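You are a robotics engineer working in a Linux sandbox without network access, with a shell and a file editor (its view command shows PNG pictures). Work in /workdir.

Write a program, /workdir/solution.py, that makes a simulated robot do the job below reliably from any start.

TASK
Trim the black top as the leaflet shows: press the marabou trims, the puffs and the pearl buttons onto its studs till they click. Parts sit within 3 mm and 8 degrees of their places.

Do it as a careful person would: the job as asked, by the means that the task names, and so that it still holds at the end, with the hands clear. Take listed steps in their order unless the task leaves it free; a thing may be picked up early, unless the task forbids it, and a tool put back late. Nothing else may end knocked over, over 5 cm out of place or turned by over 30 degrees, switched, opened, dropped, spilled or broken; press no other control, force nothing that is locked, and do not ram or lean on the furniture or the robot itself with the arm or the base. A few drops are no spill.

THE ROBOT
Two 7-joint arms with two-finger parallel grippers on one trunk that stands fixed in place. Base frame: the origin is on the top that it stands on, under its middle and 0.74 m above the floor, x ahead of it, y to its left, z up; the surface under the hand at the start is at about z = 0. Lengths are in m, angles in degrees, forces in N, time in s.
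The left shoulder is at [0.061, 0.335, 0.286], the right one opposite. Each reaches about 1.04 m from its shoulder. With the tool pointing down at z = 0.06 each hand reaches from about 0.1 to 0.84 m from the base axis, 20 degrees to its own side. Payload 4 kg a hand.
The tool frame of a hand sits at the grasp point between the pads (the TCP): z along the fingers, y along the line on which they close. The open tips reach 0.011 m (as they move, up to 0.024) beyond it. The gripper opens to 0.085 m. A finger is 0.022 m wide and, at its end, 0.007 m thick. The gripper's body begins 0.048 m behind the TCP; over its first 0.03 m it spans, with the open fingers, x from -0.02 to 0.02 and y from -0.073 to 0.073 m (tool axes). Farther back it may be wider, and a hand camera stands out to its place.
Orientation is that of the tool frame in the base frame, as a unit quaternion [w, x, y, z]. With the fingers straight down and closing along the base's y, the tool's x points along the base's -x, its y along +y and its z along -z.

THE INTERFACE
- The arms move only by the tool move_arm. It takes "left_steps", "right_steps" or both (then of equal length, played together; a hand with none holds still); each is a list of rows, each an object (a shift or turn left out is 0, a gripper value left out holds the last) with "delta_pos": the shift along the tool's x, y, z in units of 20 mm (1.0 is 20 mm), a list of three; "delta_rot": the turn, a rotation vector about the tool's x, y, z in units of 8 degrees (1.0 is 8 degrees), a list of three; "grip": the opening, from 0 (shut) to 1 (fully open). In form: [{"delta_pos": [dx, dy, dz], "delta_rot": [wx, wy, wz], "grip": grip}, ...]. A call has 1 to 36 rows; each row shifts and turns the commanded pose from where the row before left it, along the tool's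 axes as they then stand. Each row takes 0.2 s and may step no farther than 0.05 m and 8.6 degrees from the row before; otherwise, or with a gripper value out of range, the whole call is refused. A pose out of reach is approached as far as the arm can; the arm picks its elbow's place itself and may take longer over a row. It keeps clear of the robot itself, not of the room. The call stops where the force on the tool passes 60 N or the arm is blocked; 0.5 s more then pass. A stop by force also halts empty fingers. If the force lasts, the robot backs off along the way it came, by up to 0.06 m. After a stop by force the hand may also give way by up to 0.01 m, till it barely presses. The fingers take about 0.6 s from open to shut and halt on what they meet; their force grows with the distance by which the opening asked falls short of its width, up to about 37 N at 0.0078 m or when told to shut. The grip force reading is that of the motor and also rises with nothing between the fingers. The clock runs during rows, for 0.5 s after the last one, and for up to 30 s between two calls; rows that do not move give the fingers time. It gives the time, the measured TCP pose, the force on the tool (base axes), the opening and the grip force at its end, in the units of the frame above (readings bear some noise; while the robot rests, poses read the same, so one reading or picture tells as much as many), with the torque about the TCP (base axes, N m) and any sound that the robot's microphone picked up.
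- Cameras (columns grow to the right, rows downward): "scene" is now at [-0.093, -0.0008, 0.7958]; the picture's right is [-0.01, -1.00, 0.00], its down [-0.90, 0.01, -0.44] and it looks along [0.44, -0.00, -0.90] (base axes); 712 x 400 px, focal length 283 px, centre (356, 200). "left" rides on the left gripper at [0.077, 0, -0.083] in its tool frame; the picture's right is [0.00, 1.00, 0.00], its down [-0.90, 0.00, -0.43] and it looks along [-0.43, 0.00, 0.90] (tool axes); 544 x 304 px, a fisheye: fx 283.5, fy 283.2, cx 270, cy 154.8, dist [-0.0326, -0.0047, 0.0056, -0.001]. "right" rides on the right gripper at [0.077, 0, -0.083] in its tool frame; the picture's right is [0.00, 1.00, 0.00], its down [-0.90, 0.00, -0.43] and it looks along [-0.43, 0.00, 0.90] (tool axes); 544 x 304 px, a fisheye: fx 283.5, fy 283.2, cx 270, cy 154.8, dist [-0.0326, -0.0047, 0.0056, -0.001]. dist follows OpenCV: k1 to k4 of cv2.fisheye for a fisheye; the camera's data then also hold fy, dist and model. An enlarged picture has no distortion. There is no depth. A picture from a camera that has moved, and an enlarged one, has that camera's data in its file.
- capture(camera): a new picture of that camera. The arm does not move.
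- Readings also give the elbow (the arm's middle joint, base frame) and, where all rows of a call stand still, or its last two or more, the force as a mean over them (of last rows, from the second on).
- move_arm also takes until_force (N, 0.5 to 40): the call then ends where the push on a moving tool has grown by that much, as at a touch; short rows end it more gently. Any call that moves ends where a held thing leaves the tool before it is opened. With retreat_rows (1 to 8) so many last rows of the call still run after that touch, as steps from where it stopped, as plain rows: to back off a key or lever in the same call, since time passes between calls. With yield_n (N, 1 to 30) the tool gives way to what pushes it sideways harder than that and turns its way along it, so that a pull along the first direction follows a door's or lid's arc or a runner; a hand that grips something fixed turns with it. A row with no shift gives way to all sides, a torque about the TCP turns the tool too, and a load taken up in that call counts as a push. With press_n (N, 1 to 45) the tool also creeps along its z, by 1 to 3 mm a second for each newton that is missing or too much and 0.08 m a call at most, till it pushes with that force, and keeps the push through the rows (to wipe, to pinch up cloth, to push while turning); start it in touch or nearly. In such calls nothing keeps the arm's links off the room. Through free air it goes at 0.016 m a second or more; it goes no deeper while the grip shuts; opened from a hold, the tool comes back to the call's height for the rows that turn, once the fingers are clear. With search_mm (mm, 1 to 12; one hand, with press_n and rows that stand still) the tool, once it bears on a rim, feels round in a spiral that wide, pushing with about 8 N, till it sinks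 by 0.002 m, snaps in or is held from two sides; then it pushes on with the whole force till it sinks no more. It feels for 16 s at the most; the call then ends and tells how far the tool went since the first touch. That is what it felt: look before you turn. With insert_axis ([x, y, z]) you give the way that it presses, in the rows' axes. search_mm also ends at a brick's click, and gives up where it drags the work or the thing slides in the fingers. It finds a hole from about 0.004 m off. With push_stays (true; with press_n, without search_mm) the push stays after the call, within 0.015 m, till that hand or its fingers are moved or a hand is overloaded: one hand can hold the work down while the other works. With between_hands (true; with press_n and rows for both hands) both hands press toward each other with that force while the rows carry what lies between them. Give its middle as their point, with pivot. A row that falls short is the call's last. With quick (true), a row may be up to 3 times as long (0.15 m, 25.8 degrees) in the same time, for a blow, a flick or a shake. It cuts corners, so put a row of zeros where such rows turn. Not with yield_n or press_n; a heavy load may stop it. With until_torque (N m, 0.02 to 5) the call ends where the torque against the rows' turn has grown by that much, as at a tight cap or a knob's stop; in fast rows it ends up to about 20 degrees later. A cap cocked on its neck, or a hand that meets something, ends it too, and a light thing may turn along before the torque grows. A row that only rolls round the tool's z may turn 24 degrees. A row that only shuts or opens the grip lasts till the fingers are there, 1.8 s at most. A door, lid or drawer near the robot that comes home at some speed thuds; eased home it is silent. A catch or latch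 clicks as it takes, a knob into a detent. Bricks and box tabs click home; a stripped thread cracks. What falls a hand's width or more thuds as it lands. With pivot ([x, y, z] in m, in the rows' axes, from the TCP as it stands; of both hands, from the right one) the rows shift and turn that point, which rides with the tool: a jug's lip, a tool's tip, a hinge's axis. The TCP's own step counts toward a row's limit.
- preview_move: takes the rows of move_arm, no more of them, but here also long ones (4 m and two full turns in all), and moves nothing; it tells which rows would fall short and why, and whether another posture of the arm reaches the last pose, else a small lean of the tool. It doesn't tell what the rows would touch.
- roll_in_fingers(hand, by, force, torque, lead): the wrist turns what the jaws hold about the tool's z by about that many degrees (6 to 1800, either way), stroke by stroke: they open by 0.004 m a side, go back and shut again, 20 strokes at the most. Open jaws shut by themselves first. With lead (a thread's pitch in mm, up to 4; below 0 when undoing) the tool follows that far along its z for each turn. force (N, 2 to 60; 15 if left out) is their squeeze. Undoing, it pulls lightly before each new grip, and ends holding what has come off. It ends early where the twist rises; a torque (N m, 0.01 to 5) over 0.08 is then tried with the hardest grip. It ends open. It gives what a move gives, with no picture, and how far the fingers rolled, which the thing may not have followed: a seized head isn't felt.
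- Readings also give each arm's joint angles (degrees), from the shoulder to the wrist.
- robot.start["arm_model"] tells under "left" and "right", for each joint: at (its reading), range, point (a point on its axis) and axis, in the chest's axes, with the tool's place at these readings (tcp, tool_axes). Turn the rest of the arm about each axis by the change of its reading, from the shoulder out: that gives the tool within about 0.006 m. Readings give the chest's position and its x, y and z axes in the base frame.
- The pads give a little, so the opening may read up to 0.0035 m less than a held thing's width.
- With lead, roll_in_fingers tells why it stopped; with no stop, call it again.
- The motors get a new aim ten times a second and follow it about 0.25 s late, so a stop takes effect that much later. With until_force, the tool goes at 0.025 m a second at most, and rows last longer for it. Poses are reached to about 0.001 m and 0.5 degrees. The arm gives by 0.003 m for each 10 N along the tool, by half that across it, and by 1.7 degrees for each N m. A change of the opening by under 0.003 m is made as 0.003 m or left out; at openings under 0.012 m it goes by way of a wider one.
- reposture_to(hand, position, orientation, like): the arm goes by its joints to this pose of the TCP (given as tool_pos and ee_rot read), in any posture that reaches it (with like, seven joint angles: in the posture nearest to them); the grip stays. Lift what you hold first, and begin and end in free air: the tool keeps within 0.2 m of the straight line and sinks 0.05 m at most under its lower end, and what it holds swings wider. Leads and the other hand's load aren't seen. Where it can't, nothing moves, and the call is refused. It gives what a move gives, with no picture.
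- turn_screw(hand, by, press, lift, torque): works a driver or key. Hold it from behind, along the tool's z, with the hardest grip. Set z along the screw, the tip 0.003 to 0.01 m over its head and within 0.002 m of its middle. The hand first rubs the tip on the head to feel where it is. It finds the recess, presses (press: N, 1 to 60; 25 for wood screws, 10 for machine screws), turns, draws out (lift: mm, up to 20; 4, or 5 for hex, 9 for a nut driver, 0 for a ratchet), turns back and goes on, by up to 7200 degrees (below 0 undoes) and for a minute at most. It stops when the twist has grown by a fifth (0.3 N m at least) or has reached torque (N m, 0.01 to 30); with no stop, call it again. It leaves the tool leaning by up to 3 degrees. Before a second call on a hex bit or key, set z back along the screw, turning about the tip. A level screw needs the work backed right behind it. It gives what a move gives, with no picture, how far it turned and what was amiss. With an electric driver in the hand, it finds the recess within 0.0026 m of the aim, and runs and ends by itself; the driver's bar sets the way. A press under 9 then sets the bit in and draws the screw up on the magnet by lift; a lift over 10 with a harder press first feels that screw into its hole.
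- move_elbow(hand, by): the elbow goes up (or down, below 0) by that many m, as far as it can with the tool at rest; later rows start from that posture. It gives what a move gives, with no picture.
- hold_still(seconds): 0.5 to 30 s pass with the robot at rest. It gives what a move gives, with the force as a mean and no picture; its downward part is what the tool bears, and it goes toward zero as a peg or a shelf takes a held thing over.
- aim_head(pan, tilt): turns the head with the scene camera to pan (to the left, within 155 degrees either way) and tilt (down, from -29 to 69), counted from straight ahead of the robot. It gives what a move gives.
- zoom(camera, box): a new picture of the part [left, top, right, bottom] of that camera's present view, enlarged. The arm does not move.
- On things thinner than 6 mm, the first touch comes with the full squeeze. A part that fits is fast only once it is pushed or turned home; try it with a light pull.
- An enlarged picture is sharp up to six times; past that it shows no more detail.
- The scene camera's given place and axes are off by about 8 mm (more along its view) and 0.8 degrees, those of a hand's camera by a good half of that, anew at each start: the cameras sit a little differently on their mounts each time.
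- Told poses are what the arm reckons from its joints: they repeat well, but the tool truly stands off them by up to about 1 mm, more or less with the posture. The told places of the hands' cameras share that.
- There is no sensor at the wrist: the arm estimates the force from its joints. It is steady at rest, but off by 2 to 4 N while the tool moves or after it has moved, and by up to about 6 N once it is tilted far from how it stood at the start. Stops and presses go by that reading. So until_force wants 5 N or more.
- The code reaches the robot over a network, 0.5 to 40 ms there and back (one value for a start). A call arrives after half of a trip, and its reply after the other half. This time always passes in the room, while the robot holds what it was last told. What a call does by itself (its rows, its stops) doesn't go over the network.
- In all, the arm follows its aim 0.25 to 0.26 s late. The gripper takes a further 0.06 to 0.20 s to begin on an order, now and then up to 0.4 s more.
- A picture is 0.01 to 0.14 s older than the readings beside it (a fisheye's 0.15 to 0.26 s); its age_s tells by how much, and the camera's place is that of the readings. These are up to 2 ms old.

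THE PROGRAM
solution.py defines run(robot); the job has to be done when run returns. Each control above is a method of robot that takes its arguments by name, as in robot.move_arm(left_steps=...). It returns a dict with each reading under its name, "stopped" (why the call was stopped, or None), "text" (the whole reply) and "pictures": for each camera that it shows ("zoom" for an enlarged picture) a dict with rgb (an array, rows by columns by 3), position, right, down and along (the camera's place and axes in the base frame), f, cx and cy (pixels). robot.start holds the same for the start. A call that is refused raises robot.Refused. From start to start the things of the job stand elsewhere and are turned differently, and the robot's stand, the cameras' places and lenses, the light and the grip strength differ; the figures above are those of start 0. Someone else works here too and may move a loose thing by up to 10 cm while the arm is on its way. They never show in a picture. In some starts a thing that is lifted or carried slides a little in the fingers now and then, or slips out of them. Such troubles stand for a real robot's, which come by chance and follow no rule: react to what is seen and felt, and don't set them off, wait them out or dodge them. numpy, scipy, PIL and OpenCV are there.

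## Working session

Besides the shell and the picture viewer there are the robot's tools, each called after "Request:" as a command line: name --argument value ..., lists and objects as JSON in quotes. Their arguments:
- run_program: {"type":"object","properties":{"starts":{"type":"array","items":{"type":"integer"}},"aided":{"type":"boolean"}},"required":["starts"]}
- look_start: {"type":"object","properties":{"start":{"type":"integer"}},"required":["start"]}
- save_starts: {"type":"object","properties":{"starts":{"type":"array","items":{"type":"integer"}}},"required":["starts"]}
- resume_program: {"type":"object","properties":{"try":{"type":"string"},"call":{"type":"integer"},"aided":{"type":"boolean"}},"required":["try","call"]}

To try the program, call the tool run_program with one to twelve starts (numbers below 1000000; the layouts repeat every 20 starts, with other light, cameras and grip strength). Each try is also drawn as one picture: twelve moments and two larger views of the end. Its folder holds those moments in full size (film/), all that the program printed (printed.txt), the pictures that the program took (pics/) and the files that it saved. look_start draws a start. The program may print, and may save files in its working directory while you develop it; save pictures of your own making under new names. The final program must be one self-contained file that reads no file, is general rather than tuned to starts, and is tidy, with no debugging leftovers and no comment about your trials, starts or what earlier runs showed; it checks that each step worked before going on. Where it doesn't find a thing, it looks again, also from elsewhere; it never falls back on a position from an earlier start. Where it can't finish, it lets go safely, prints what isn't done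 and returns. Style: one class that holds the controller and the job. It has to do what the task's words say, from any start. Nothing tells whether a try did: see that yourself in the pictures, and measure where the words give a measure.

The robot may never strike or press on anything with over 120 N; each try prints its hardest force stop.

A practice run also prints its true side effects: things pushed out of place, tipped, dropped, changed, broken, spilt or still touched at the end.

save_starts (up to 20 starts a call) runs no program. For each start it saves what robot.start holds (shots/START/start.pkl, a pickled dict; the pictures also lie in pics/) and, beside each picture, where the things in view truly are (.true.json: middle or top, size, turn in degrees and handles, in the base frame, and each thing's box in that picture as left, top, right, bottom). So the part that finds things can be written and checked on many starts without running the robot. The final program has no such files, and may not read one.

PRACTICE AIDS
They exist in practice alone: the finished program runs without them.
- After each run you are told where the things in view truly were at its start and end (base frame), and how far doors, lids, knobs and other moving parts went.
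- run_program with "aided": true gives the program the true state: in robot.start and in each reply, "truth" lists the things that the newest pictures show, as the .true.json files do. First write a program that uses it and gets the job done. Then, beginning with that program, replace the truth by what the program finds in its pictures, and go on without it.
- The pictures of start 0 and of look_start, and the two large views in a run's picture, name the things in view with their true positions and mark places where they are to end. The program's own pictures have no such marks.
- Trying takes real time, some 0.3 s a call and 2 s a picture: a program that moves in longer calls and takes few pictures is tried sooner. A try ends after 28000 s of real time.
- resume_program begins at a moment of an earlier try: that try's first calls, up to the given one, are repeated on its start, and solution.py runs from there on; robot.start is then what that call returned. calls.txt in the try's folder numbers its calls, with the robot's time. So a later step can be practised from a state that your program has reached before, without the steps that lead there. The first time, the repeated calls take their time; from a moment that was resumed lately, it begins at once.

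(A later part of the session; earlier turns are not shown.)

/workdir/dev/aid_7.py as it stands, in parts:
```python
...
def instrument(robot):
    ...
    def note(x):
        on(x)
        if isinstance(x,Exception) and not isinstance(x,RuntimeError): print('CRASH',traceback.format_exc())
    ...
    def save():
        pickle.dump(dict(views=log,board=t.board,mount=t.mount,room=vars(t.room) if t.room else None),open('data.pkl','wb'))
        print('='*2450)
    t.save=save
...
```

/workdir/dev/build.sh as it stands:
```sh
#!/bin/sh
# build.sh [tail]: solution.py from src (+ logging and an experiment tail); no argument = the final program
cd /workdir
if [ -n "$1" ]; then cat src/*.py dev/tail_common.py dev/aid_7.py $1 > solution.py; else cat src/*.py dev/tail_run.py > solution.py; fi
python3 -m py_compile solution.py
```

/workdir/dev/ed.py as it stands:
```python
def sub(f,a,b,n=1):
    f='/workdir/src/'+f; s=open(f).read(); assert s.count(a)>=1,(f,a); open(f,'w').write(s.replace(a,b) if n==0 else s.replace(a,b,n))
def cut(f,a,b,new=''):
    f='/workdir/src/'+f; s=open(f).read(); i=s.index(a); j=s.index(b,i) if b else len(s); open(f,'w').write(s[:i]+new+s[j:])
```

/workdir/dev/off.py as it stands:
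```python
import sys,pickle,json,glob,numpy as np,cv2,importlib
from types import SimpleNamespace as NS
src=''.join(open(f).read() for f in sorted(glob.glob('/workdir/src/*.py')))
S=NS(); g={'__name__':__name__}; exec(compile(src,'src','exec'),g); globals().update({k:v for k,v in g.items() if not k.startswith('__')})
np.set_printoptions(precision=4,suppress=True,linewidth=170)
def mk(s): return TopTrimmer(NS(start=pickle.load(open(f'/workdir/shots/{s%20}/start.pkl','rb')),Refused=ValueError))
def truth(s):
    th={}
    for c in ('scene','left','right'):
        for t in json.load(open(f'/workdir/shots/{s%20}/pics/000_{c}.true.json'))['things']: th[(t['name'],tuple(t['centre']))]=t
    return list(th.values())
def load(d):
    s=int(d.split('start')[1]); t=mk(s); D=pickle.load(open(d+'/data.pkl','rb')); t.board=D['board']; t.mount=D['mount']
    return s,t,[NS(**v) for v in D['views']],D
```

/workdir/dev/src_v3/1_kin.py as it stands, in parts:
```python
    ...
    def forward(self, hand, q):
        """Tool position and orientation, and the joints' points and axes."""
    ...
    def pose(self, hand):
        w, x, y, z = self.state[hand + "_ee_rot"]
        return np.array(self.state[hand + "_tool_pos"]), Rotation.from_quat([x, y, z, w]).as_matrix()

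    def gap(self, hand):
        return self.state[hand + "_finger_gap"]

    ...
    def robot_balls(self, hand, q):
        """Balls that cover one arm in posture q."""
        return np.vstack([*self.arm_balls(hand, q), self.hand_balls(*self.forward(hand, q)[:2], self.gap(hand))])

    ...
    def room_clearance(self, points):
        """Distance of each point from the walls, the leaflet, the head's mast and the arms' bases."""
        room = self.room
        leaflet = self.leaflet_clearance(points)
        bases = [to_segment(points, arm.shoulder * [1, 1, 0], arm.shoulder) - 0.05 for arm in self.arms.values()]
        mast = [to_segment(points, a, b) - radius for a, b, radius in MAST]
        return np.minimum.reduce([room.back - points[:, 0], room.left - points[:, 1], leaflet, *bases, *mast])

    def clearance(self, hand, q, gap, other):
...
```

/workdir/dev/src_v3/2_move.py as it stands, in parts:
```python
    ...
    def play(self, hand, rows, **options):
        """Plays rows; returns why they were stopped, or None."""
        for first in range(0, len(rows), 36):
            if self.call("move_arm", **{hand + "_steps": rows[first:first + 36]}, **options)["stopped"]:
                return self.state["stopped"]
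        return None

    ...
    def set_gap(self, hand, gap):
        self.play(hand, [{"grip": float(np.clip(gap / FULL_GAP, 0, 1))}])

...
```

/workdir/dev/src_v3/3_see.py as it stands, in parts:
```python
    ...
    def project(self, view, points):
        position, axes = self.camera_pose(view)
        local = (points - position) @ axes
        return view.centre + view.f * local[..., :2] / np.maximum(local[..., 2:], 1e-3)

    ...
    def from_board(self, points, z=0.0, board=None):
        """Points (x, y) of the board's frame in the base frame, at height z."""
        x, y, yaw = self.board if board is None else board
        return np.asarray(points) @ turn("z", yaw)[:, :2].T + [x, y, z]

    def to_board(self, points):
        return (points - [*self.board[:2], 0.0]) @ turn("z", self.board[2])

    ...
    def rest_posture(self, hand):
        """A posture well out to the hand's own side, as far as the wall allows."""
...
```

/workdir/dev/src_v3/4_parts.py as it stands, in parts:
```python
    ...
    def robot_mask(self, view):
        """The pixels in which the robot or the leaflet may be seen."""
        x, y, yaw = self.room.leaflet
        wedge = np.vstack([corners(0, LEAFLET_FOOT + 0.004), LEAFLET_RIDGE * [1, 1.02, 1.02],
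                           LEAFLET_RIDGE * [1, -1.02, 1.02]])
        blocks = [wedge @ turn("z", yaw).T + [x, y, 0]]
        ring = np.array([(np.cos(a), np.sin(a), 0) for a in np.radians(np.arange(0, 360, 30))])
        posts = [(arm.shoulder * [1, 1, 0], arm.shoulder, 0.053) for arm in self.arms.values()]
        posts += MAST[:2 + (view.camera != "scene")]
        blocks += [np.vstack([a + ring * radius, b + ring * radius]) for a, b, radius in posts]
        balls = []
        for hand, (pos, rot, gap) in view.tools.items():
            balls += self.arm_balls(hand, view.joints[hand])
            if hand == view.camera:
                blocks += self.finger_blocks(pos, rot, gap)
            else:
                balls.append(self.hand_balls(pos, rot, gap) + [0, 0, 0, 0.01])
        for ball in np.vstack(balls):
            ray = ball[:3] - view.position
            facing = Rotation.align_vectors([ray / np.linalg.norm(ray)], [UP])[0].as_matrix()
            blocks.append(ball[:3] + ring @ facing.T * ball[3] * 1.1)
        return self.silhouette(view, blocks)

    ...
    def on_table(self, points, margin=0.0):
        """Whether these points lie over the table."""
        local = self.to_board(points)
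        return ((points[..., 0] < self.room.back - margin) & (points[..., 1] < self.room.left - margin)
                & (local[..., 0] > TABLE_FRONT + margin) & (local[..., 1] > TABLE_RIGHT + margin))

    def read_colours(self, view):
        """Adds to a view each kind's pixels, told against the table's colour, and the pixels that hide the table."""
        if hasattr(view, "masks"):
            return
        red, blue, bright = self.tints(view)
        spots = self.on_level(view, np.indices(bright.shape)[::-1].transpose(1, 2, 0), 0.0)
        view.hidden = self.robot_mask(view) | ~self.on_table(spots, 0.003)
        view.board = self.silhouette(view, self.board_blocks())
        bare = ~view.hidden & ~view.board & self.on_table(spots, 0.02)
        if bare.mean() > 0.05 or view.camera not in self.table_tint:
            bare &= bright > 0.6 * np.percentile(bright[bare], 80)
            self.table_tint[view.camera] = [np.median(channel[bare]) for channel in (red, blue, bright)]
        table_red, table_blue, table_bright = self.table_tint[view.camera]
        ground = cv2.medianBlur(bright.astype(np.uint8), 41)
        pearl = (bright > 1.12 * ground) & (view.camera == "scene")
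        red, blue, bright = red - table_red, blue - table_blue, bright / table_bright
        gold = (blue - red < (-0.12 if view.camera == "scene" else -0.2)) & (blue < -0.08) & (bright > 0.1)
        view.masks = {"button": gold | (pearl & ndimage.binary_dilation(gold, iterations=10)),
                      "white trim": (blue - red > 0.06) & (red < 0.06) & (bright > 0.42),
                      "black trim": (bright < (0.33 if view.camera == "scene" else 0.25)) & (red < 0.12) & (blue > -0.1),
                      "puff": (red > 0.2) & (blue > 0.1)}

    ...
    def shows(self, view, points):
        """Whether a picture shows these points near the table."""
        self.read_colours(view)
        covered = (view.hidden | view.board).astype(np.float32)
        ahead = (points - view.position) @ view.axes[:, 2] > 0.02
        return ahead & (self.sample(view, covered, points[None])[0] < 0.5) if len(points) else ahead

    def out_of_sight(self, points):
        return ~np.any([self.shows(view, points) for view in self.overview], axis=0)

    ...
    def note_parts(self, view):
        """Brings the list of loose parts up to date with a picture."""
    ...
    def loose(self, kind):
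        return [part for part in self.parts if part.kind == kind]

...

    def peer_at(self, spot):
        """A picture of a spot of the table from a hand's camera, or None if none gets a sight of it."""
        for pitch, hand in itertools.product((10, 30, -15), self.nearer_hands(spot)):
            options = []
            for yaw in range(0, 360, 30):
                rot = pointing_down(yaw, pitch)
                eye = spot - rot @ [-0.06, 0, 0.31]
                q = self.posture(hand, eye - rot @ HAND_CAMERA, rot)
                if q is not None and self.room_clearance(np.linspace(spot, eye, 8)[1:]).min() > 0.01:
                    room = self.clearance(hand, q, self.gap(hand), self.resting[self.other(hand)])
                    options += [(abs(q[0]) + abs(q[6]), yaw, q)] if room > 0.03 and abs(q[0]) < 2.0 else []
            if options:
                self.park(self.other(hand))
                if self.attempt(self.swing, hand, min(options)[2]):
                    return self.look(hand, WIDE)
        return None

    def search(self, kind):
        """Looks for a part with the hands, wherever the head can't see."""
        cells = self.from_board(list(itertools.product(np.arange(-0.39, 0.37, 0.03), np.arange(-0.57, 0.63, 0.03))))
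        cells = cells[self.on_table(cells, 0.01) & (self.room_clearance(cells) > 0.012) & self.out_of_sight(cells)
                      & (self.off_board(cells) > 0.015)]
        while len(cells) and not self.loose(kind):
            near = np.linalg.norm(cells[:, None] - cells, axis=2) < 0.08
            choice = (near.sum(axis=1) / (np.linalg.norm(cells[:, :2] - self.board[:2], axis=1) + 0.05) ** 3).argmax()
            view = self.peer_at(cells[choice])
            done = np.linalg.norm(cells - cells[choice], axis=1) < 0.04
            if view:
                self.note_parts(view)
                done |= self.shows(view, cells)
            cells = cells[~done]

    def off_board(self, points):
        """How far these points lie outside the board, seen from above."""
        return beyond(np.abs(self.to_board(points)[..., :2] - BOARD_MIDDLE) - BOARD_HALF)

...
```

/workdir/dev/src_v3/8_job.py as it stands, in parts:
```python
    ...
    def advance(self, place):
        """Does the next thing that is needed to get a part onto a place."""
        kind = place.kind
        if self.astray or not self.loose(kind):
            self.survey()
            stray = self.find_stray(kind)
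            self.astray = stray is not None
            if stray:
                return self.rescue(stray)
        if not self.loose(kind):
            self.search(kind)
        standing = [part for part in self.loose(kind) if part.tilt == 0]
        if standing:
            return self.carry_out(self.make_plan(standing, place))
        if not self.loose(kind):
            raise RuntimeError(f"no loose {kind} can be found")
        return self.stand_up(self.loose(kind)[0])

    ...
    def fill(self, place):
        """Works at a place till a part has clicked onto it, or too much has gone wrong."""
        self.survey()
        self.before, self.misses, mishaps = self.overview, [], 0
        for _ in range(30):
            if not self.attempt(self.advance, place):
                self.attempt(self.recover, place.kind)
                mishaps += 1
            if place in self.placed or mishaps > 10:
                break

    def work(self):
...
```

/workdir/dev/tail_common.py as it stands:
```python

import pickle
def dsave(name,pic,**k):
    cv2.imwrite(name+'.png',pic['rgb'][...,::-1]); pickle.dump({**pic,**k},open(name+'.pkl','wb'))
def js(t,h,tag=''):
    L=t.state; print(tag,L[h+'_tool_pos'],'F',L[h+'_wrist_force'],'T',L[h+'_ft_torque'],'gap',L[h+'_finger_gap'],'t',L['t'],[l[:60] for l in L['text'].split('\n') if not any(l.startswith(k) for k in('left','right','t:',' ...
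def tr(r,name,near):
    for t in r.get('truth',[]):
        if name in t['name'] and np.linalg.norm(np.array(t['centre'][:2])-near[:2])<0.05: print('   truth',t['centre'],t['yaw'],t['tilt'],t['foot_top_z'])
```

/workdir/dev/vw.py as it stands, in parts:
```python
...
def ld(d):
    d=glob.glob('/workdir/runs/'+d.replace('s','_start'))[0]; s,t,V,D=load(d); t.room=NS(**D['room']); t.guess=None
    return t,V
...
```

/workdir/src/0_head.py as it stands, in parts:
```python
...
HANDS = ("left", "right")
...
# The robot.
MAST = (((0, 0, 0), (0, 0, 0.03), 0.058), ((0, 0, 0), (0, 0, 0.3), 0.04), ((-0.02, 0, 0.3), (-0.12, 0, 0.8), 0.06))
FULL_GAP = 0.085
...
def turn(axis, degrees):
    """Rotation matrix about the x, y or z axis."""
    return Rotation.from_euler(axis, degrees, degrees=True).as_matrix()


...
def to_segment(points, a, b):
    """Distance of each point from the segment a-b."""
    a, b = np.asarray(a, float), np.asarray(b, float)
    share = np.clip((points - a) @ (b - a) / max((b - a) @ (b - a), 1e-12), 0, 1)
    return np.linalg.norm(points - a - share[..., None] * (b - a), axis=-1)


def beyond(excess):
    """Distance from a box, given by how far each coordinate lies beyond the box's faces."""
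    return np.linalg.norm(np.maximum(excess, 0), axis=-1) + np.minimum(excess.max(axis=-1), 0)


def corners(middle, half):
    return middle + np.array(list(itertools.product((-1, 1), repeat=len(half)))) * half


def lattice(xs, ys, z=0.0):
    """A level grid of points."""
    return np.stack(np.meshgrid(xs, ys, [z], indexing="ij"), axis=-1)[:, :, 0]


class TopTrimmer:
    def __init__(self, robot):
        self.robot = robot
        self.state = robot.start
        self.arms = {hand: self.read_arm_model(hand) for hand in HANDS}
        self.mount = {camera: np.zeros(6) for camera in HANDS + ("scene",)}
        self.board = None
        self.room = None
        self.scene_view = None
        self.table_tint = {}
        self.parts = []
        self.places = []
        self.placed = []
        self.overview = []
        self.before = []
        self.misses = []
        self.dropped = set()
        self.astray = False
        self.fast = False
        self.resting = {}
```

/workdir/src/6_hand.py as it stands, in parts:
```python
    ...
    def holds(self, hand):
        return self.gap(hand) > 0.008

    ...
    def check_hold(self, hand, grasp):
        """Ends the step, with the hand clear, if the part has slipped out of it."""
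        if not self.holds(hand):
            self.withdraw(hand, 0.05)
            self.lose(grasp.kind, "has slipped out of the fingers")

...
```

View /workdir/v/a.png

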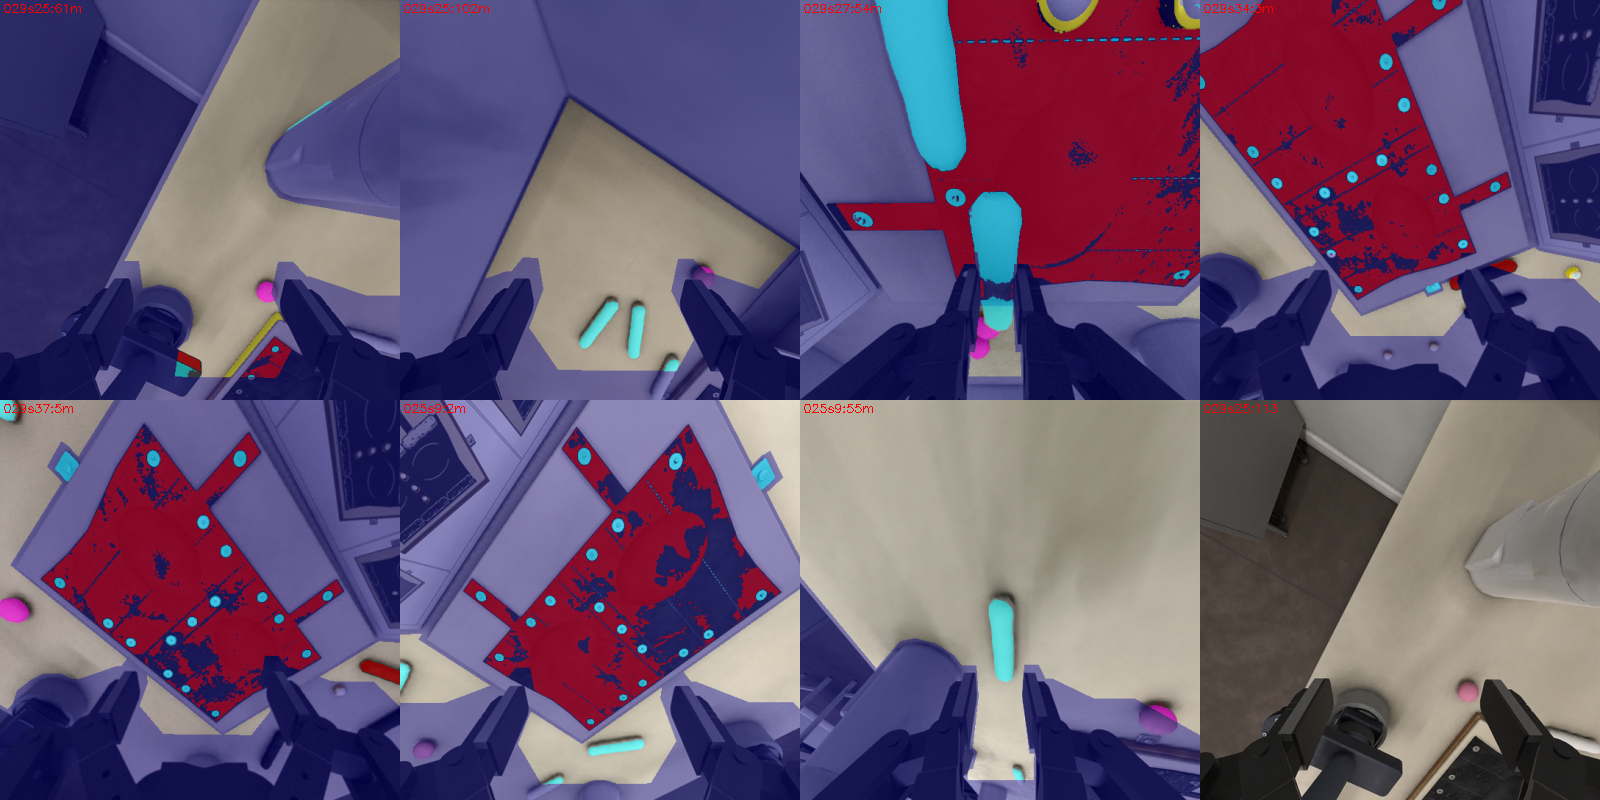

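```bash
cd /workdir/dev; python3 - <<'E'
from vw import *
t,V=ld('029s25')
ims=[]
for i in (30,61,113,32):
    v=V[i]; im=v.rgb[...,::-1].copy()
    for z in (0.28,):
        B=corners(np.array([0.0,0,0.285]),np.array([0.06,0.025,0.015]))
        for p in t.project(v,B): cv2.circle(im,tuple(int(x) for x in p),2,(0,0,255),-1)
    m=t.robot_mask(v); c,_=cv2.findContours(m.astype('u1'),cv2.RETR_LIST,cv2.CHAIN_APPROX_NONE); cv2.drawContours(im,c,-1,(0,255,0),1)
    o=np.zeros((544,544,3),'u1'); im=im[:544,:544]; o[:im.shape[0],:im.shape[1]]=im; ims.append(o)
cv2.imwrite('/workdir/v/a.png',np.hstack([ims[0],ims[1],ims[3]]))
E
```

```text
(no output)
```

View /workdir/v/a.png

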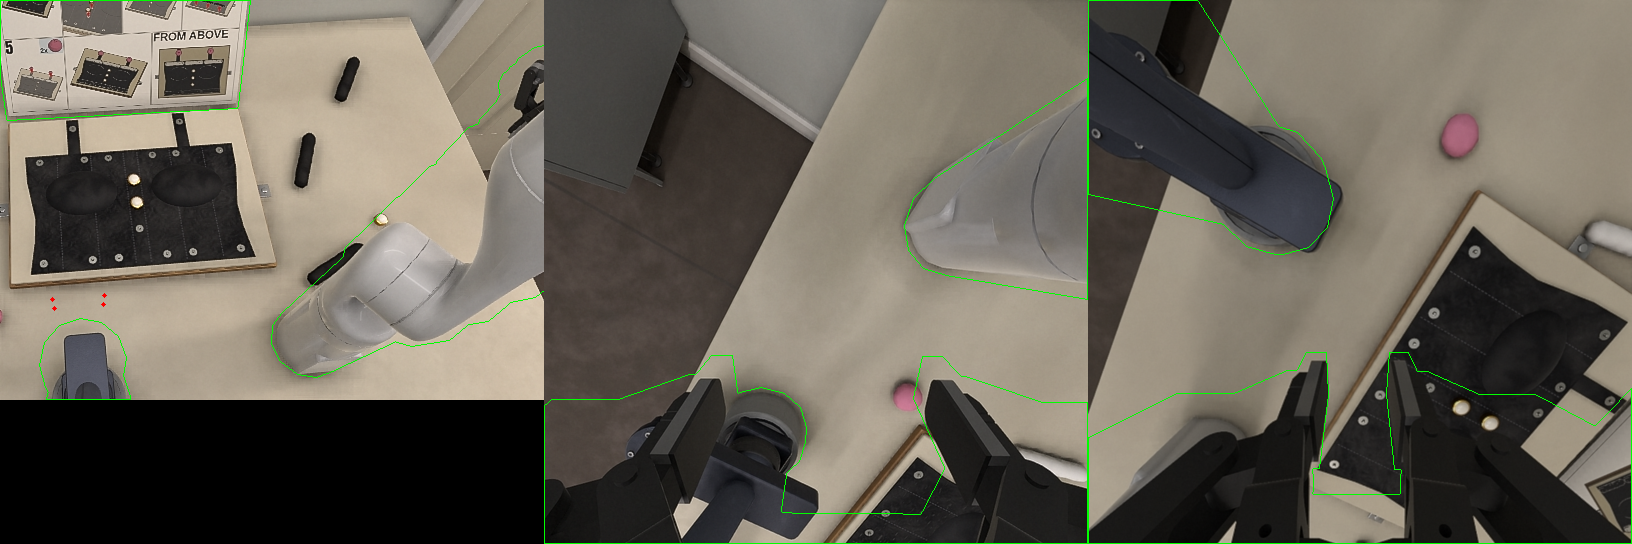

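```bash
cd /workdir/dev; python3 - <<'E'
from vw import *
t,V=ld('029s25')
def tri(obs):
    def f(p): return np.concatenate([t.project(V[i],p)-np.array(px) for i,px in obs])
    r=least_squares(f,[0.05,0,0.1]); return r.x,r.fun
print(tri([(30,(65,335)),(32,(1343-1088,183))]))
print(tri([(30,(102,334)),(32,(1313-1088,252))]))
print(tri([(30,(65,335)),(32,(1343-1088,183)),(61,(819-544,490))]))
E
```

```text
(array([0.0711, 0.0264, 0.115 ]), array([-2.7198, -0.6358, -1.0542,  0.9296]))
(array([ 0.0718, -0.0242,  0.096 ]), array([-0.4025,  0.0924, -0.0921,  0.2241]))
(array([0.0692, 0.03  , 0.0934]), array([-4.3343,  4.9514,  0.9575,  2.377 ,  0.0128,  1.7919]))
```

```bash
cd /workdir/dev; python3 - <<'E'
from ed import *
sub('0_head.py','MAST = (((0, 0, 0), (0, 0, 0.03), 0.058), ((0, 0, 0), (0, 0, 0.3), 0.04), ((-0.02, 0, 0.3), (-0.12, 0, 0.8), 0.06))',
'''MAST = (((0, 0, 0), (0, 0, 0.03), 0.058), ((0, 0, 0.09), (0.05, 0, 0.1), 0.035), ((0, 0, 0), (0, 0, 0.3), 0.04),
        ((-0.02, 0, 0.3), (-0.12, 0, 0.8), 0.06))''')
sub('4_parts.py','posts += MAST[:2 + (view.camera != "scene")]','posts += MAST[:-1] if view.camera == "scene" else MAST')
sub('4_parts.py','''        pearl = (bright > 1.12 * ground) & (view.camera == "scene")
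''','''        far = np.linalg.norm(spots - view.position, axis=2) > 0.24
        pearl = (bright > 1.12 * ground) & far
''')
sub('4_parts.py','(blue - red < (-0.12 if view.camera == "scene" else -0.2))','(blue - red < np.where(far, -0.12, -0.2))')
E
time python3 t21.py '029_*' '025_*'; python3 - <<'E'
import pickle
out,false=pickle.load(open('/tmp/t21.pkl','rb'))
for o in out:
    if o[6]>.015 and o[2]=='button': print(o[0],o[1],o[2],round(o[4],2),round(o[5]),o[7])
E
```

```text
button scene 0 9 n 171 missed 0 err50/95/max [1.8 2.9 4.1]
button hand 0 0.15 n 70 missed 0 err50/95/max [1.  2.  2.6]
button hand 0.15 0.25 n 93 missed 1 err50/95/max [1.1 2.  3.1]
button hand 0.25 0.35 n 14 missed 0 err50/95/max [1.  1.7 2.2]
button hand 0.35 0.45 n 29 missed 0 err50/95/max [1.9 3.3 3.9]
button hand 0.45 2 n 10 missed 0 err50/95/max [2.1 4.8 5.3]
trim scene 0 9 n 345 missed 0 err50/95/max [1.3 3.1 3.6]
trim hand 0 0.15 n 212 missed 5 err50/95/max [1.4 2.5 4.3]
trim hand 0.15 0.25 n 169 missed 1 err50/95/max [1.2 3.3 6.3]
trim hand 0.25 0.35 n 14 missed 0 err50/95/max [0.8 2.8 3. ]
trim hand 0.35 0.45 n 34 missed 0 err50/95/max [5.3 5.8 6.3]
trim hand 0.45 2 n 7 missed 0 err50/95/max [3.8 5.4 5.6]
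puff scene 0 9 n 144 missed 0 err50/95/max [1.2 2.1 2.8]
puff hand 0 0.15 n 42 missed 0 err50/95/max [1.3 2.4 2.8]
puff hand 0.15 0.25 n 74 missed 1 err50/95/max [1.4 2.6 3.2]
puff hand 0.25 0.35 n 14 missed 0 err50/95/max [1.3 2.  2.5]
puff hand 0.35 0.45 n 18 missed 0 err50/95/max [1.9 3.7 3.9]
puff hand 0.45 2 n 5 missed 0 err50/95/max [2.2 3.5 3.7]
false 7 [('029_start25', 102, 'left', 'white trim', array([0.356, 0.131, 0.   ])), ('029_start27', 54, 'left', 'puff', array([0.332, 0.301, 0.   ])), ('029_start27', 54, 'left', 'puff', array([0.352, 0.387, 0.   ])), ('029_start34', 3, 'left', 'black trim', array([ 0.405, -0.161,  0.   ])), ('029_start37', 5, 'right', 'white trim', array([0.322, 0.284, 0.   ])), ('/025_start9', 2, 'left', 'white trim', array([0.157, 0.398, 0.   ])), ('/025_start9', 55, 'left', 'white trim', array([ 0.159, -0.113,  0.   ]))]
/025_start9 15 button 0.25 42 [0.455, -0.453, 0.007]
real	1m21.615s
user	2m31.105s
sys	0m5.185s
```

```bash
cd /workdir/dev; python3 - <<'E'
from ed import *
sub('4_parts.py','def peer_at(self, spot):','def peer_at(self, spot, distance):')
sub('4_parts.py','eye = spot - rot @ [-0.06, 0, 0.31]','eye = spot - rot @ [-0.2, 0, 1] * distance')
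cut('4_parts.py','    def search(self','    def off_board','''    def search(self, kind):
        """Looks for a part with the hands: where the head can't see, then all over the table from nearer by."""
        table = self.from_board(lattice(np.arange(-0.39, 0.37, 0.03), np.arange(-0.57, 0.63, 0.03)).reshape(-1, 3)[:, :2])
        table = table[self.on_table(table, 0.01) & (self.room_clearance(table) > 0.012) & (self.off_board(table) > 0.015)]
        for cells, distance in ((table[self.out_of_sight(table)], 0.31), (table, 0.24)):
            while len(cells) and not self.loose(kind):
                crowd = (np.linalg.norm(cells[:, None] - cells, axis=2) < 0.08).sum(axis=1)
                spot = cells[(crowd / (np.linalg.norm(cells[:, :2] - self.board[:2], axis=1) + 0.05) ** 3).argmax()]
                view = self.peer_at(spot, distance)
                done = np.linalg.norm(cells - spot, axis=1) < 0.04
                if view:
                    self.note_parts(view)
                    done |= np.all([self.shows(view, cells + turn("z", side)[:, 0] * 0.015) for side in (0, 120, 240)], axis=0)
                cells = cells[~done]

''')
sub('8_job.py','''        if not self.loose(kind):
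            raise RuntimeError(f"no loose {kind} can be found")''','''        if not self.loose(kind):
            self.patience -= 5
            raise RuntimeError(f"no loose {kind} can be found")''')
sub('8_job.py','self.before, self.misses, mishaps = self.overview, [], 0','self.before, self.misses, self.patience = self.overview, [], 12')
sub('8_job.py','                mishaps += 1\n','                self.patience -= 1\n')
sub('8_job.py','or mishaps > 10:','or self.patience <= 0:')
sub('0_head.py','        self.misses = []\n','        self.misses = []\n        self.patience = 0\n')
E
cat t6.py; cat > t22.py <<'E'
# simulated search: number of views and the cells that stay unseen
from vw import *
import time
for run in sys.argv[1:]:
    t,V=ld(run); t.overview=V[12:15]
    for h in HANDS: t.resting[h]=t.robot_balls(h,t.rest_posture(h))
    t.state=dict(t.state); n=[]; cur={h:t.rest_posture(h) for h in HANDS}
    t.park=lambda *hs:[cur.__setitem__(h,t.rest_posture(h)) for h in hs]
    t.swing=lambda h,q:cur.__setitem__(h,q)
    ref=V[1]
    def look(h,w):
        p,R=t.forward(h,cur[h])[:2]; R0=ref.tools['left'][1]; p0=ref.tools['left'][0]
        v=NS(camera=h,rgb=ref.rgb,f=ref.f,centre=ref.centre,position=p+R@R0.T@(ref.position-p0),axes=R@R0.T@ref.axes,tools={k:(*t.forward(k,cur[k])[:2],0.04) for k in HANDS},joints=dict(cur))
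        n.append(v); return v
    t.look=look; t.note_parts=lambda v:None
    op=t.peer_at; L=[]
    def peer(s,d): r=op(s,d); L.append((d,r is not None,s)); return r
    t.peer_at=peer
    for u in V[1:7]: t.read_colours(u)
    t0=time.time(); t.search('button')
    print(run,[(d,sum(1 for x in L if x[0]==d and x[1]),sum(1 for x in L if x[0]==d and not x[1])) for d in (.31,.24)],round(time.time()-t0),[t.to_board(x[2])[:2].round(2).tolist() for x in L if not x[1]])
E
python3 t22.py 029s25 029s21 029s27
```

```text
# offline planning check on true layouts
from off import *
import time,sys
from multiprocessing import Pool
def setup(s,seed=0):
    t=mk(s); T=truth(s); L=[x for x in T if 'leaf' in x['name']][0]
    bx=min((.266,.316,.366),key=lambda b:abs(L['centre'][0]-.275-b)); by=round(L['centre'][1]/.05+1e-9)*.05
    t.scene_view=t.make_view('scene',t.robot.start['pictures']['scene']); b=t.spot_top(t.scene_view); by=round(b[1]/.05)*.05
    t.board=np.array([bx,by,0.]); t.room=NS(leaflet=np.r_[L['centre'][:2],L['yaw']+90],back=bx+.378,left=by+.644)
    t.out_of_sight=lambda p:np.zeros(len(p))
    for x in T:
        if x is L or 'top' in x['name'].split()[-1]: continue
        k='button' if 'button' in x['name'] else 'puff' if 'puff' in x['name'] else 'white trim' if x['centre'][1]>by else 'black trim'
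        t.parts.append(Part(k,np.r_[x['centre'][:2],0],x['yaw'] if 'trim' in k else 0.))
    t.resting={h:t.robot_balls(h,t.rest_posture(h)) for h in HANDS}
    if seed:
        r=np.random.default_rng(seed*100+s)
        for p in t.parts:
            for _ in range(50):
                a=r.uniform(0,6.3); q=Part(p.kind,p.pos+r.uniform(.04,.1)*np.array([np.cos(a),np.sin(a),0]),p.yaw+r.uniform(-30,30)*('trim' in p.kind))
                o=t.outline(q); o[:,2]=.006
                if t.on_table(o,.01).all() and t.room_clearance(o).min()>.02 and t.obstacle_gaps(o+UP*.01,p).min()>.012: p.pos,p.yaw=q.pos,q.yaw; break
    return t
def one(a):
    s,seed=a; t=setup(s,seed); out=f'{s} n={len(t.parts)} b={t.board[:2]} '; worst=0
    for kind,pl in PLACES.items():
        for xy in pl:
            place=Part(kind,t.from_board(xy,SEAT_Z),90. if 'trim' in kind else 0.)
            t.places.append(place)
            for tries in range(5):
                c=[p for p in t.parts if p.kind==kind]
                if not c: out+=' ?'; break
                t0=time.time()
                try: P=t.make_plan(c,place)
                except RuntimeError: P=None
                worst=max(worst,time.time()-t0)
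                if not P: out+=f' FAIL({kind},{[(p.pos[:2].round(3).tolist(),round(p.yaw)) for p in c]})'; break
                e=Rotation.from_matrix(pointing_down(0).T@P.grasp.rot).as_euler('YXZ',degrees=True).round().astype(int)
                out+=f' {kind[0:2]}{P.hand[0].upper()}{e[0] or ""}'+(f'r{e[1]}' if e[1] else '')+('!!' if P.keep<.006 else '!' if P.keep<.01 else '')
                t.parts.remove(P.part)
                if P.target is place: t.placed.append(place); break
                t.parts.append(P.target); out+='>'
    return out+f' {worst:.1f}s'
if __name__=='__main__':
    seed=int(sys.argv[1]) if len(sys.argv)>1 else 0
    with Pool(2) as p:
        for o in p.imap(one,[(s,seed) for s in range(20)]): print(o,flush=True)
029s25 [(0.31, 9, 4), (0.24, 22, 16)] 3 [[-0.39, 0.12], [-0.36, -0.21], [-0.39, 0.18], [-0.39, 0.45], [-0.33, -0.3], [-0.36, -0.09], [-0.33, 0.54], [-0.39, 0.0], [-0.36, 0.48], [-0.3, 0.57], [-0.27, 0.54], [-0.36, 0.57], [-0.27, 0.6], [-0.39, 0.45], [-0.3, 0.48], [-0.39, 0.54], [-0.24, 0.57], [-0.33, 0.6], [-0.21, 0.6], [-0.39, 0.6]]
029s21 [(0.31, 8, 3), (0.24, 27, 6)] 2 [[-0.39, -0.51], [-0.36, -0.57], [-0.36, -0.48], [-0.36, 0.09], [-0.27, 0.18], [0.36, -0.21], [0.36, 0.27], [-0.36, -0.57], [0.36, 0.6]]
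029s27 [(0.31, 14, 2), (0.24, 30, 15)] 3 [[-0.36, 0.0], [-0.39, -0.27], [-0.33, 0.06], [-0.33, 0.3], [-0.3, 0.36], [-0.33, 0.42], [-0.36, 0.27], [-0.36, 0.03], [-0.39, 0.0], [-0.15, 0.36], [-0.39, -0.06], [-0.27, -0.33], [-0.27, 0.33], [-0.18, -0.39], [-0.18, 0.39], [0.36, -0.24], [-0.24, 0.6]]
```

```bash
cd /workdir/dev; time python3 t6.py | cut -c1-220; python3 t6.py 1 | grep -E "FAIL|\?" | cut -c1-260;  python3 t6.py 2 | grep -E "FAIL|\?" | cut -c1-260
```

```text
0 n=11 b=[ 0.316 -0.1  ]  buR buR buR-10> buR whL whR whR-17 blR blR blL10 puL puL 6.4s
1 n=11 b=[0.366 0.2  ]  buR buR buR whL whL17 whLr26!> whL blR blL-10 blL puL puL 2.5s
2 n=11 b=[0.316 0.05 ]  buR buL buR-10 whL whL whL17 blR blR blR puL puL 0.6s
3 n=11 b=[0.266 0.   ]  buR buR10 buL-10> buL whL whL whR-17 blR FAIL(black trim,[([0.167, -0.313], 48), ([0.549, -0.355], -59)]) blR10 puL puR10 7.9s
4 n=11 b=[0.366 0.   ]  buL buL buL whL whL whL blR blR blR-10 puL puL 0.5s
5 n=11 b=[ 0.316 -0.1  ]  buR buR buR10 whL whL whL blR blR blR-17> blL17 puL puR 10.4s
6 n=11 b=[0.366 0.   ]  buR buR buR whL whL whL blR blL blR10 puL puR 0.5s
7 n=11 b=[0.266 0.   ]  buR buR buL whL whL whL-17 blR FAIL(black trim,[([0.19, -0.423], 125), ([0.194, -0.306], -143)]) blL-10 puL puL 0.5s
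8 n=11 b=[ 0.366 -0.05 ]  buR buR buR whL whL whR blR blL blR-17 puL puL 0.5s
9 n=11 b=[0.366 0.   ]  buR buR buR whL whR whL-17r14> whL blR blR blR puL puL 1.4s
10 n=11 b=[0.366 0.   ]  buR buL buR10 whL whL whR blR blR blRr14> blR puL puR 1.4s
11 n=11 b=[0.366 0.   ]  buR buR buR whL whL whL-10> whL blR blL blRr26!> blR puR puR-10> puL 8.1s
12 n=11 b=[0.366 0.   ]  buR buR buR-10 whL whL whR> whL blR blR blL puL puL-25!> puL 8.0s
13 n=11 b=[0.316 0.05 ]  buR buR buR whL whL whL-17> whL blR blR blL-17> blR puL puL 1.7s
14 n=11 b=[0.316 0.05 ]  buR buL buL-17> buR whL whL whL17 blR blR blR> blR puL puR-10> puL 8.0s
15 n=11 b=[0.366 0.   ]  buR buR buL-10 whL whL whL blR blR blR puL puR 0.6s
16 n=11 b=[0.316 0.   ]  buR buR-10 buL-10 whL whL whL> whL blR blR-10 blR> blR puL puL-10 2.4s
17 n=11 b=[0.316 0.   ]  buR buR buR whL whR whL-25> whL blR blR blL10 puL puR 1.1s
18 n=11 b=[0.316 0.1  ]  buR buR buR whL whL whL blR10 blL blR-10 puL puL10 1.9s
19 n=11 b=[0.366 0.   ]  buR buR buR whL whL whL-17> whL blR blR blL-10 puL puL 1.3s
3 n=11 b=[0.266 0.   ]  buR buR buL10 whL whL whL-35r14> whL blR FAIL(black trim,[([0.209, -0.277], 21), ([0.565, -0.293], -79)]) blL puL puR 34.4s
7 n=11 b=[0.266 0.   ]  buR buR buL whL whL whR-10 blR FAIL(black trim,[([0.246, -0.43], 114), ([0.251, -0.285], -137)]) blL puL puL 0.6s
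3 n=11 b=[0.266 0.   ]  buR buR buR-10 whL whL whR-10 blR FAIL(black trim,[([0.206, -0.347], 25), ([0.535, -0.435], -44)]) blR10 puL-10 puR10 0.8s
7 n=11 b=[0.266 0.   ]  buR buR buL whL whL-10 whL-35> whL blR FAIL(black trim,[([0.133, -0.467], 99), ([0.255, -0.278], -144)]) blL puL puR 1.2s
real	1m11.768s
user	2m20.038s
sys	0m0.152s
```

```bash
cd /workdir/dev; python3 - <<'E'
from ed import *
sub('0_head.py','''MAST = (((0, 0, 0), (0, 0, 0.03), 0.058), ((0, 0, 0.09), (0.05, 0, 0.1), 0.035), ((0, 0, 0), (0, 0, 0.3), 0.04),
        ((-0.02, 0, 0.3), (-0.12, 0, 0.8), 0.06))''','''MAST = (((0, 0, 0), (0, 0, 0.03), 0.058), ((0, 0, 0), (0, 0, 0.3), 0.04), ((-0.02, 0, 0.3), (-0.12, 0, 0.8), 0.06))
PLATE_MIDDLE, PLATE_HALF = np.array([0.02, 0.0, 0.098]), np.array([0.052, 0.027, 0.012])''')
sub('4_parts.py','blocks = [wedge @ turn("z", yaw).T + [x, y, 0]]','blocks = [wedge @ turn("z", yaw).T + [x, y, 0], corners(PLATE_MIDDLE, PLATE_HALF + 0.005)]')
sub('1_kin.py','''        mast = [to_segment(points, a, b) - radius for a, b, radius in MAST]
''','''        mast = [to_segment(points, a, b) - radius for a, b, radius in MAST]
        mast.append(beyond(np.abs(points - PLATE_MIDDLE) - PLATE_HALF))
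''')
E
python3 t6.py | cut -c1-220 | grep -E "^(3|7|1|0) |FAIL"; for s in 1 2 3 4; do python3 t6.py $s | grep -E "FAIL|\?" | cut -c1-260; done; python3 vw.py 2 500 029s25:61m,32m
```

```text
0 n=11 b=[ 0.316 -0.1  ]  buR buR buR-10> buR whL whR whR-17 blR blR blL10 puL puL 6.8s
1 n=11 b=[0.366 0.2  ]  buR buR buR whL whL17 whLr26!> whL blR blL-10 blL puL puL 2.7s
3 n=11 b=[0.266 0.   ]  buR buR10 buL-10> buL whL whL whR-17 blR blR! blL-10> blL puL puR10 12.6s
7 n=11 b=[0.266 0.   ]  buR buR buL whL whL whL-17 blR blL-10! blR-17> blR-17 puL puL 20.8s
029s25 61m [('puff', [0.1314, 0.1383], 0, np.float64(0.61))]
029s25 32m [('puff', [0.1321, 0.1389], 0, np.float64(1.0))]
```

```bash
cd /workdir; ls runs/029_start35/film; python3 - <<'E'
import pickle,numpy as np
d=pickle.load(open('/workdir/runs/029_start35/data.pkl','rb'))
last=None
for i,v in enumerate(d['views']):
    b=sorted([tuple(x['centre']) for x in v['truth'] or [] if 'button' in x['name']])+[tuple(x['centre']) for x in v['truth'] or [] if 'leaf' in x['name']]
    if b!=last: print(i,v['t'],b)
    last=b
E
```

```text
00_0s.png
01_30s.png
02_59s.png
03_83s.png
04_119s.png
05_149s.png
06_190s.png
07_235s.png
08_296s.png
09_373s.png
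10_469s.png
11_577s.png
0 0.0 [(0.189, -0.282, 0.007), (0.417, -0.239, 0.007), (0.507, -0.29, 0.007), (0.641, -0.007, 0.133)]
8 75.6 [(0.189, -0.282, 0.007), (0.417, -0.239, 0.007), (0.507, -0.29, 0.007)]
15 83.5 [(0.189, -0.282, 0.007), (0.417, -0.239, 0.007), (0.507, -0.29, 0.007), (0.641, -0.007, 0.133)]
17 90.0 [(0.189, -0.282, 0.007), (0.417, -0.239, 0.007), (0.507, -0.289, 0.007), (0.641, -0.007, 0.133)]
18 95.4 [(0.189, -0.282, 0.007), (0.39, 0.0, 0.05), (0.417, -0.239, 0.007), (0.641, -0.007, 0.133)]
19 131.3 [(0.189, -0.282, 0.007), (0.39, 0.0, 0.029), (0.417, -0.239, 0.007)]
22 137.7 [(0.189, -0.282, 0.007), (0.39, 0.0, 0.029), (0.417, -0.239, 0.007), (0.641, -0.007, 0.133)]
23 142.3 [(0.189, -0.282, 0.007), (0.39, 0.0, 0.029), (0.501, -0.276, 0.007), (0.641, -0.007, 0.133)]
25 149.0 [(0.189, -0.282, 0.007), (0.39, 0.0, 0.029), (0.501, -0.276, 0.007)]
28 155.7 [(0.189, -0.282, 0.007), (0.39, 0.0, 0.029), (0.501, -0.276, 0.007), (0.641, -0.007, 0.133)]
31 168.7 [(0.189, -0.282, 0.007), (0.346, -0.002, 0.051), (0.39, 0.0, 0.029), (0.641, -0.007, 0.133)]
32 189.7 [(0.189, -0.282, 0.007), (0.347, 0.0, 0.029), (0.39, 0.0, 0.029)]
37 205.1 [(0.189, -0.281, 0.007), (0.347, 0.0, 0.029), (0.39, 0.0, 0.029)]
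38 210.9 [(0.301, 0.002, 0.052), (0.347, 0.0, 0.029), (0.39, 0.0, 0.029), (0.641, -0.007, 0.133)]
39 230.1 [(0.304, 0.0, 0.029), (0.347, 0.0, 0.029), (0.39, 0.0, 0.029)]
42 235.6 [(0.304, 0.0, 0.029), (0.347, 0.0, 0.029), (0.39, 0.0, 0.029), (0.641, -0.007, 0.133)]
46 270.2 [(0.304, 0.0, 0.029), (0.347, 0.0, 0.029), (0.39, 0.0, 0.029)]
49 276.3 [(0.304, 0.0, 0.029), (0.347, 0.0, 0.029), (0.39, 0.0, 0.029), (0.641, -0.007, 0.133)]
54 309.1 [(0.304, 0.0, 0.029), (0.347, 0.0, 0.029), (0.39, 0.0, 0.029)]
57 317.6 [(0.304, 0.0, 0.029), (0.347, 0.0, 0.029), (0.39, 0.0, 0.029), (0.641, -0.007, 0.133)]
58 321.9 [(0.304, 0.0, 0.029), (0.347, 0.0, 0.029), (0.39, 0.0, 0.029)]
60 329.1 [(0.304, 0.0, 0.029), (0.347, 0.0, 0.029), (0.39, 0.0, 0.029), (0.641, -0.007, 0.133)]
62 349.1 [(0.304, 0.0, 0.029), (0.347, 0.0, 0.029), (0.39, 0.0, 0.029)]
65 355.5 [(0.304, 0.0, 0.029), (0.347, 0.0, 0.029), (0.39, 0.0, 0.029), (0.641, -0.007, 0.133)]
70 408.7 [(0.304, 0.0, 0.029), (0.347, 0.0, 0.029), (0.39, 0.0, 0.029)]
73 413.9 [(0.304, 0.0, 0.029), (0.347, 0.0, 0.029), (0.39, 0.0, 0.029), (0.641, -0.007, 0.133)]
78 448.8 [(0.304, 0.0, 0.029), (0.347, 0.0, 0.029), (0.39, 0.0, 0.029)]
81 455.5 [(0.304, 0.0, 0.029), (0.347, 0.0, 0.029), (0.39, 0.0, 0.029), (0.641, -0.007, 0.133)]
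82 459.9 [(0.304, 0.0, 0.029), (0.347, 0.0, 0.029), (0.39, 0.0, 0.029)]
84 470.2 [(0.304, 0.0, 0.029), (0.347, 0.0, 0.029), (0.39, 0.0, 0.029), (0.641, -0.007, 0.133)]
86 490.0 [(0.304, 0.0, 0.029), (0.347, 0.0, 0.029), (0.39, 0.0, 0.029)]
92 511.9 [(0.304, 0.0, 0.029), (0.347, 0.0, 0.029), (0.39, 0.0, 0.029), (0.641, -0.007, 0.133)]
93 532.9 [(0.304, 0.0, 0.029), (0.347, 0.0, 0.029), (0.39, 0.0, 0.029)]
99 555.2 [(0.304, 0.0, 0.029), (0.347, 0.0, 0.029), (0.39, 0.0, 0.029), (0.641, -0.007, 0.133)]
```

View /workdir/runs/029_start35/film.png

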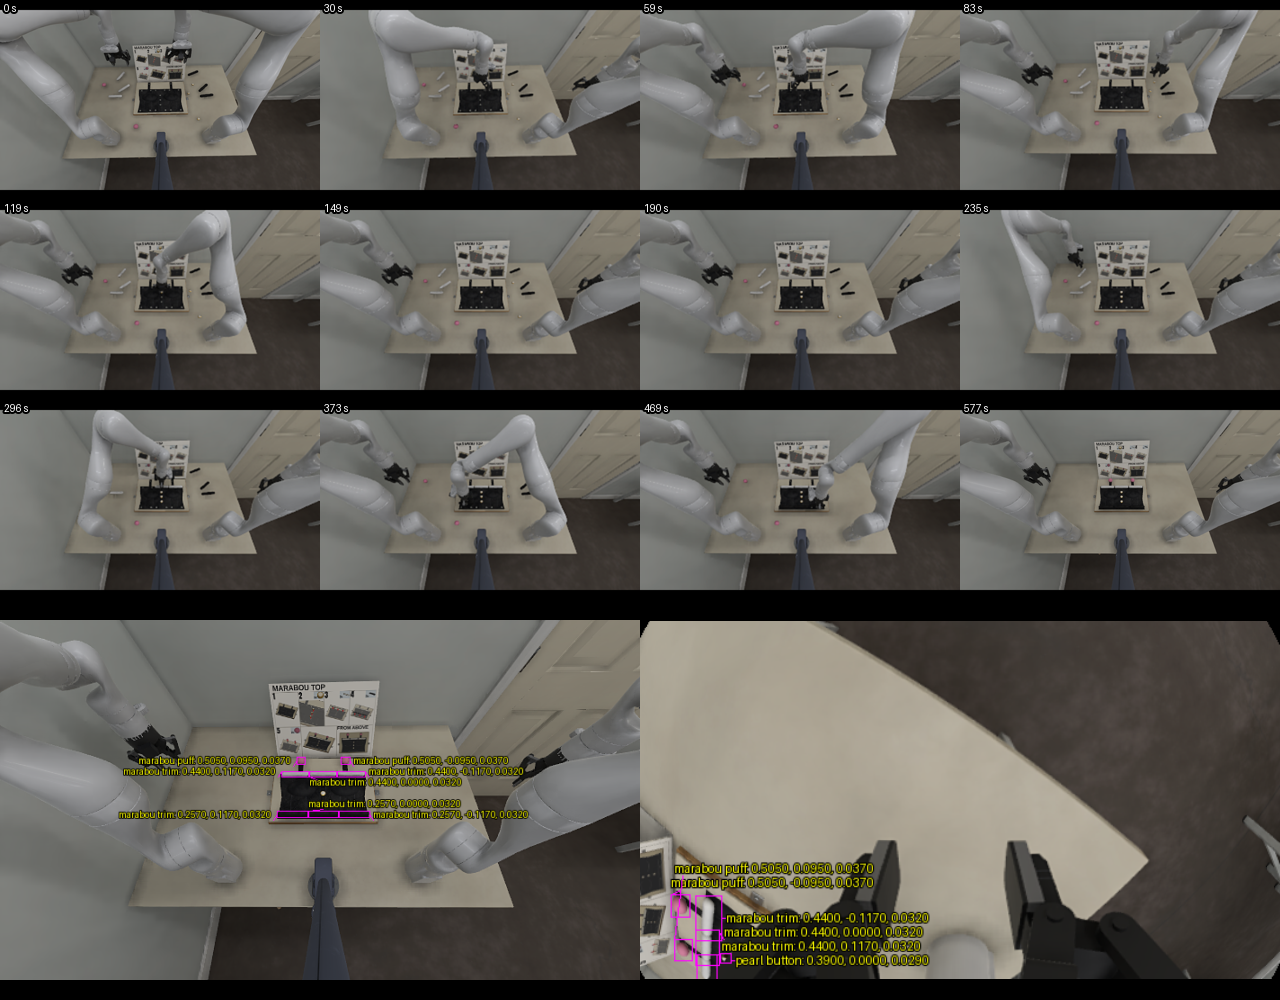

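```bash
cd /workdir; cat > dev/aid_11.py <<'E'
# stress test: the harness lets go of the part at a random moment of the main carry
def run(robot):
    t=instrument(robot)
    rng=np.random.default_rng(int(abs(robot.start['pictures']['scene']['rgb'].astype(int).sum())))
    oc=t.carry; count={}
    def carry(hand,grasp,poses):
        key=len(t.placed)
        if len(poses)>6 and count.get(key,0)<1 and len(poses)!=14 and rng.random()<0.6:
            count[key]=1
            k=int(rng.integers(2,len(poses)))
            rows=t.rows(hand,poses)[:k+2]
            rows[k-1]['grip']=(t.gap(hand)+0.006)/FULL_GAP
            t.play(hand,rows); t.play(hand,[{}]*2); t.set_gap(hand,0)
            t.note(f"DROP {grasp.kind} at {t.pose(hand)[0]} {k}/{len(poses)} gap {t.gap(hand)}")
            if t.holds(hand): return oc(hand,grasp,poses[k+1:] or poses[-1:])
            try: t.check_hold(hand,grasp)
            finally:
                t.look('scene',(-.8,-.6,.8,.6))
                print('      LIES',[(x['centre'],x['yaw'],x['tilt']) for x in t.last['truth'] or [] if grasp.kind.split()[-1] in x['name'] and 'leaf' not in x['name'] and np.linalg.norm(np.array(x['centre'][:2])-t.pose(hand)[0][:2])<0.12 and not any(np.linalg.norm(p.pos[:2]-x['centre'][:2])<.003 for p in t.placed)],'board',t.board[:2])
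        return oc(hand,grasp,poses)
    t.carry=carry
    try: t.work()
    except Exception: print(traceback.format_exc())
    t.save()
E
python3 - <<'E'
s=open('/workdir/dev/aid_7.py').read()
s=s.replace("print('='*2450)","print(' '*2450+'.')")
open('/workdir/dev/aid_7.py','w').write(s)
E
sh dev/build.sh dev/aid_11.py; rm -rf dev/src_v4; cp -r src dev/src_v4
```

```text
(no output)
```

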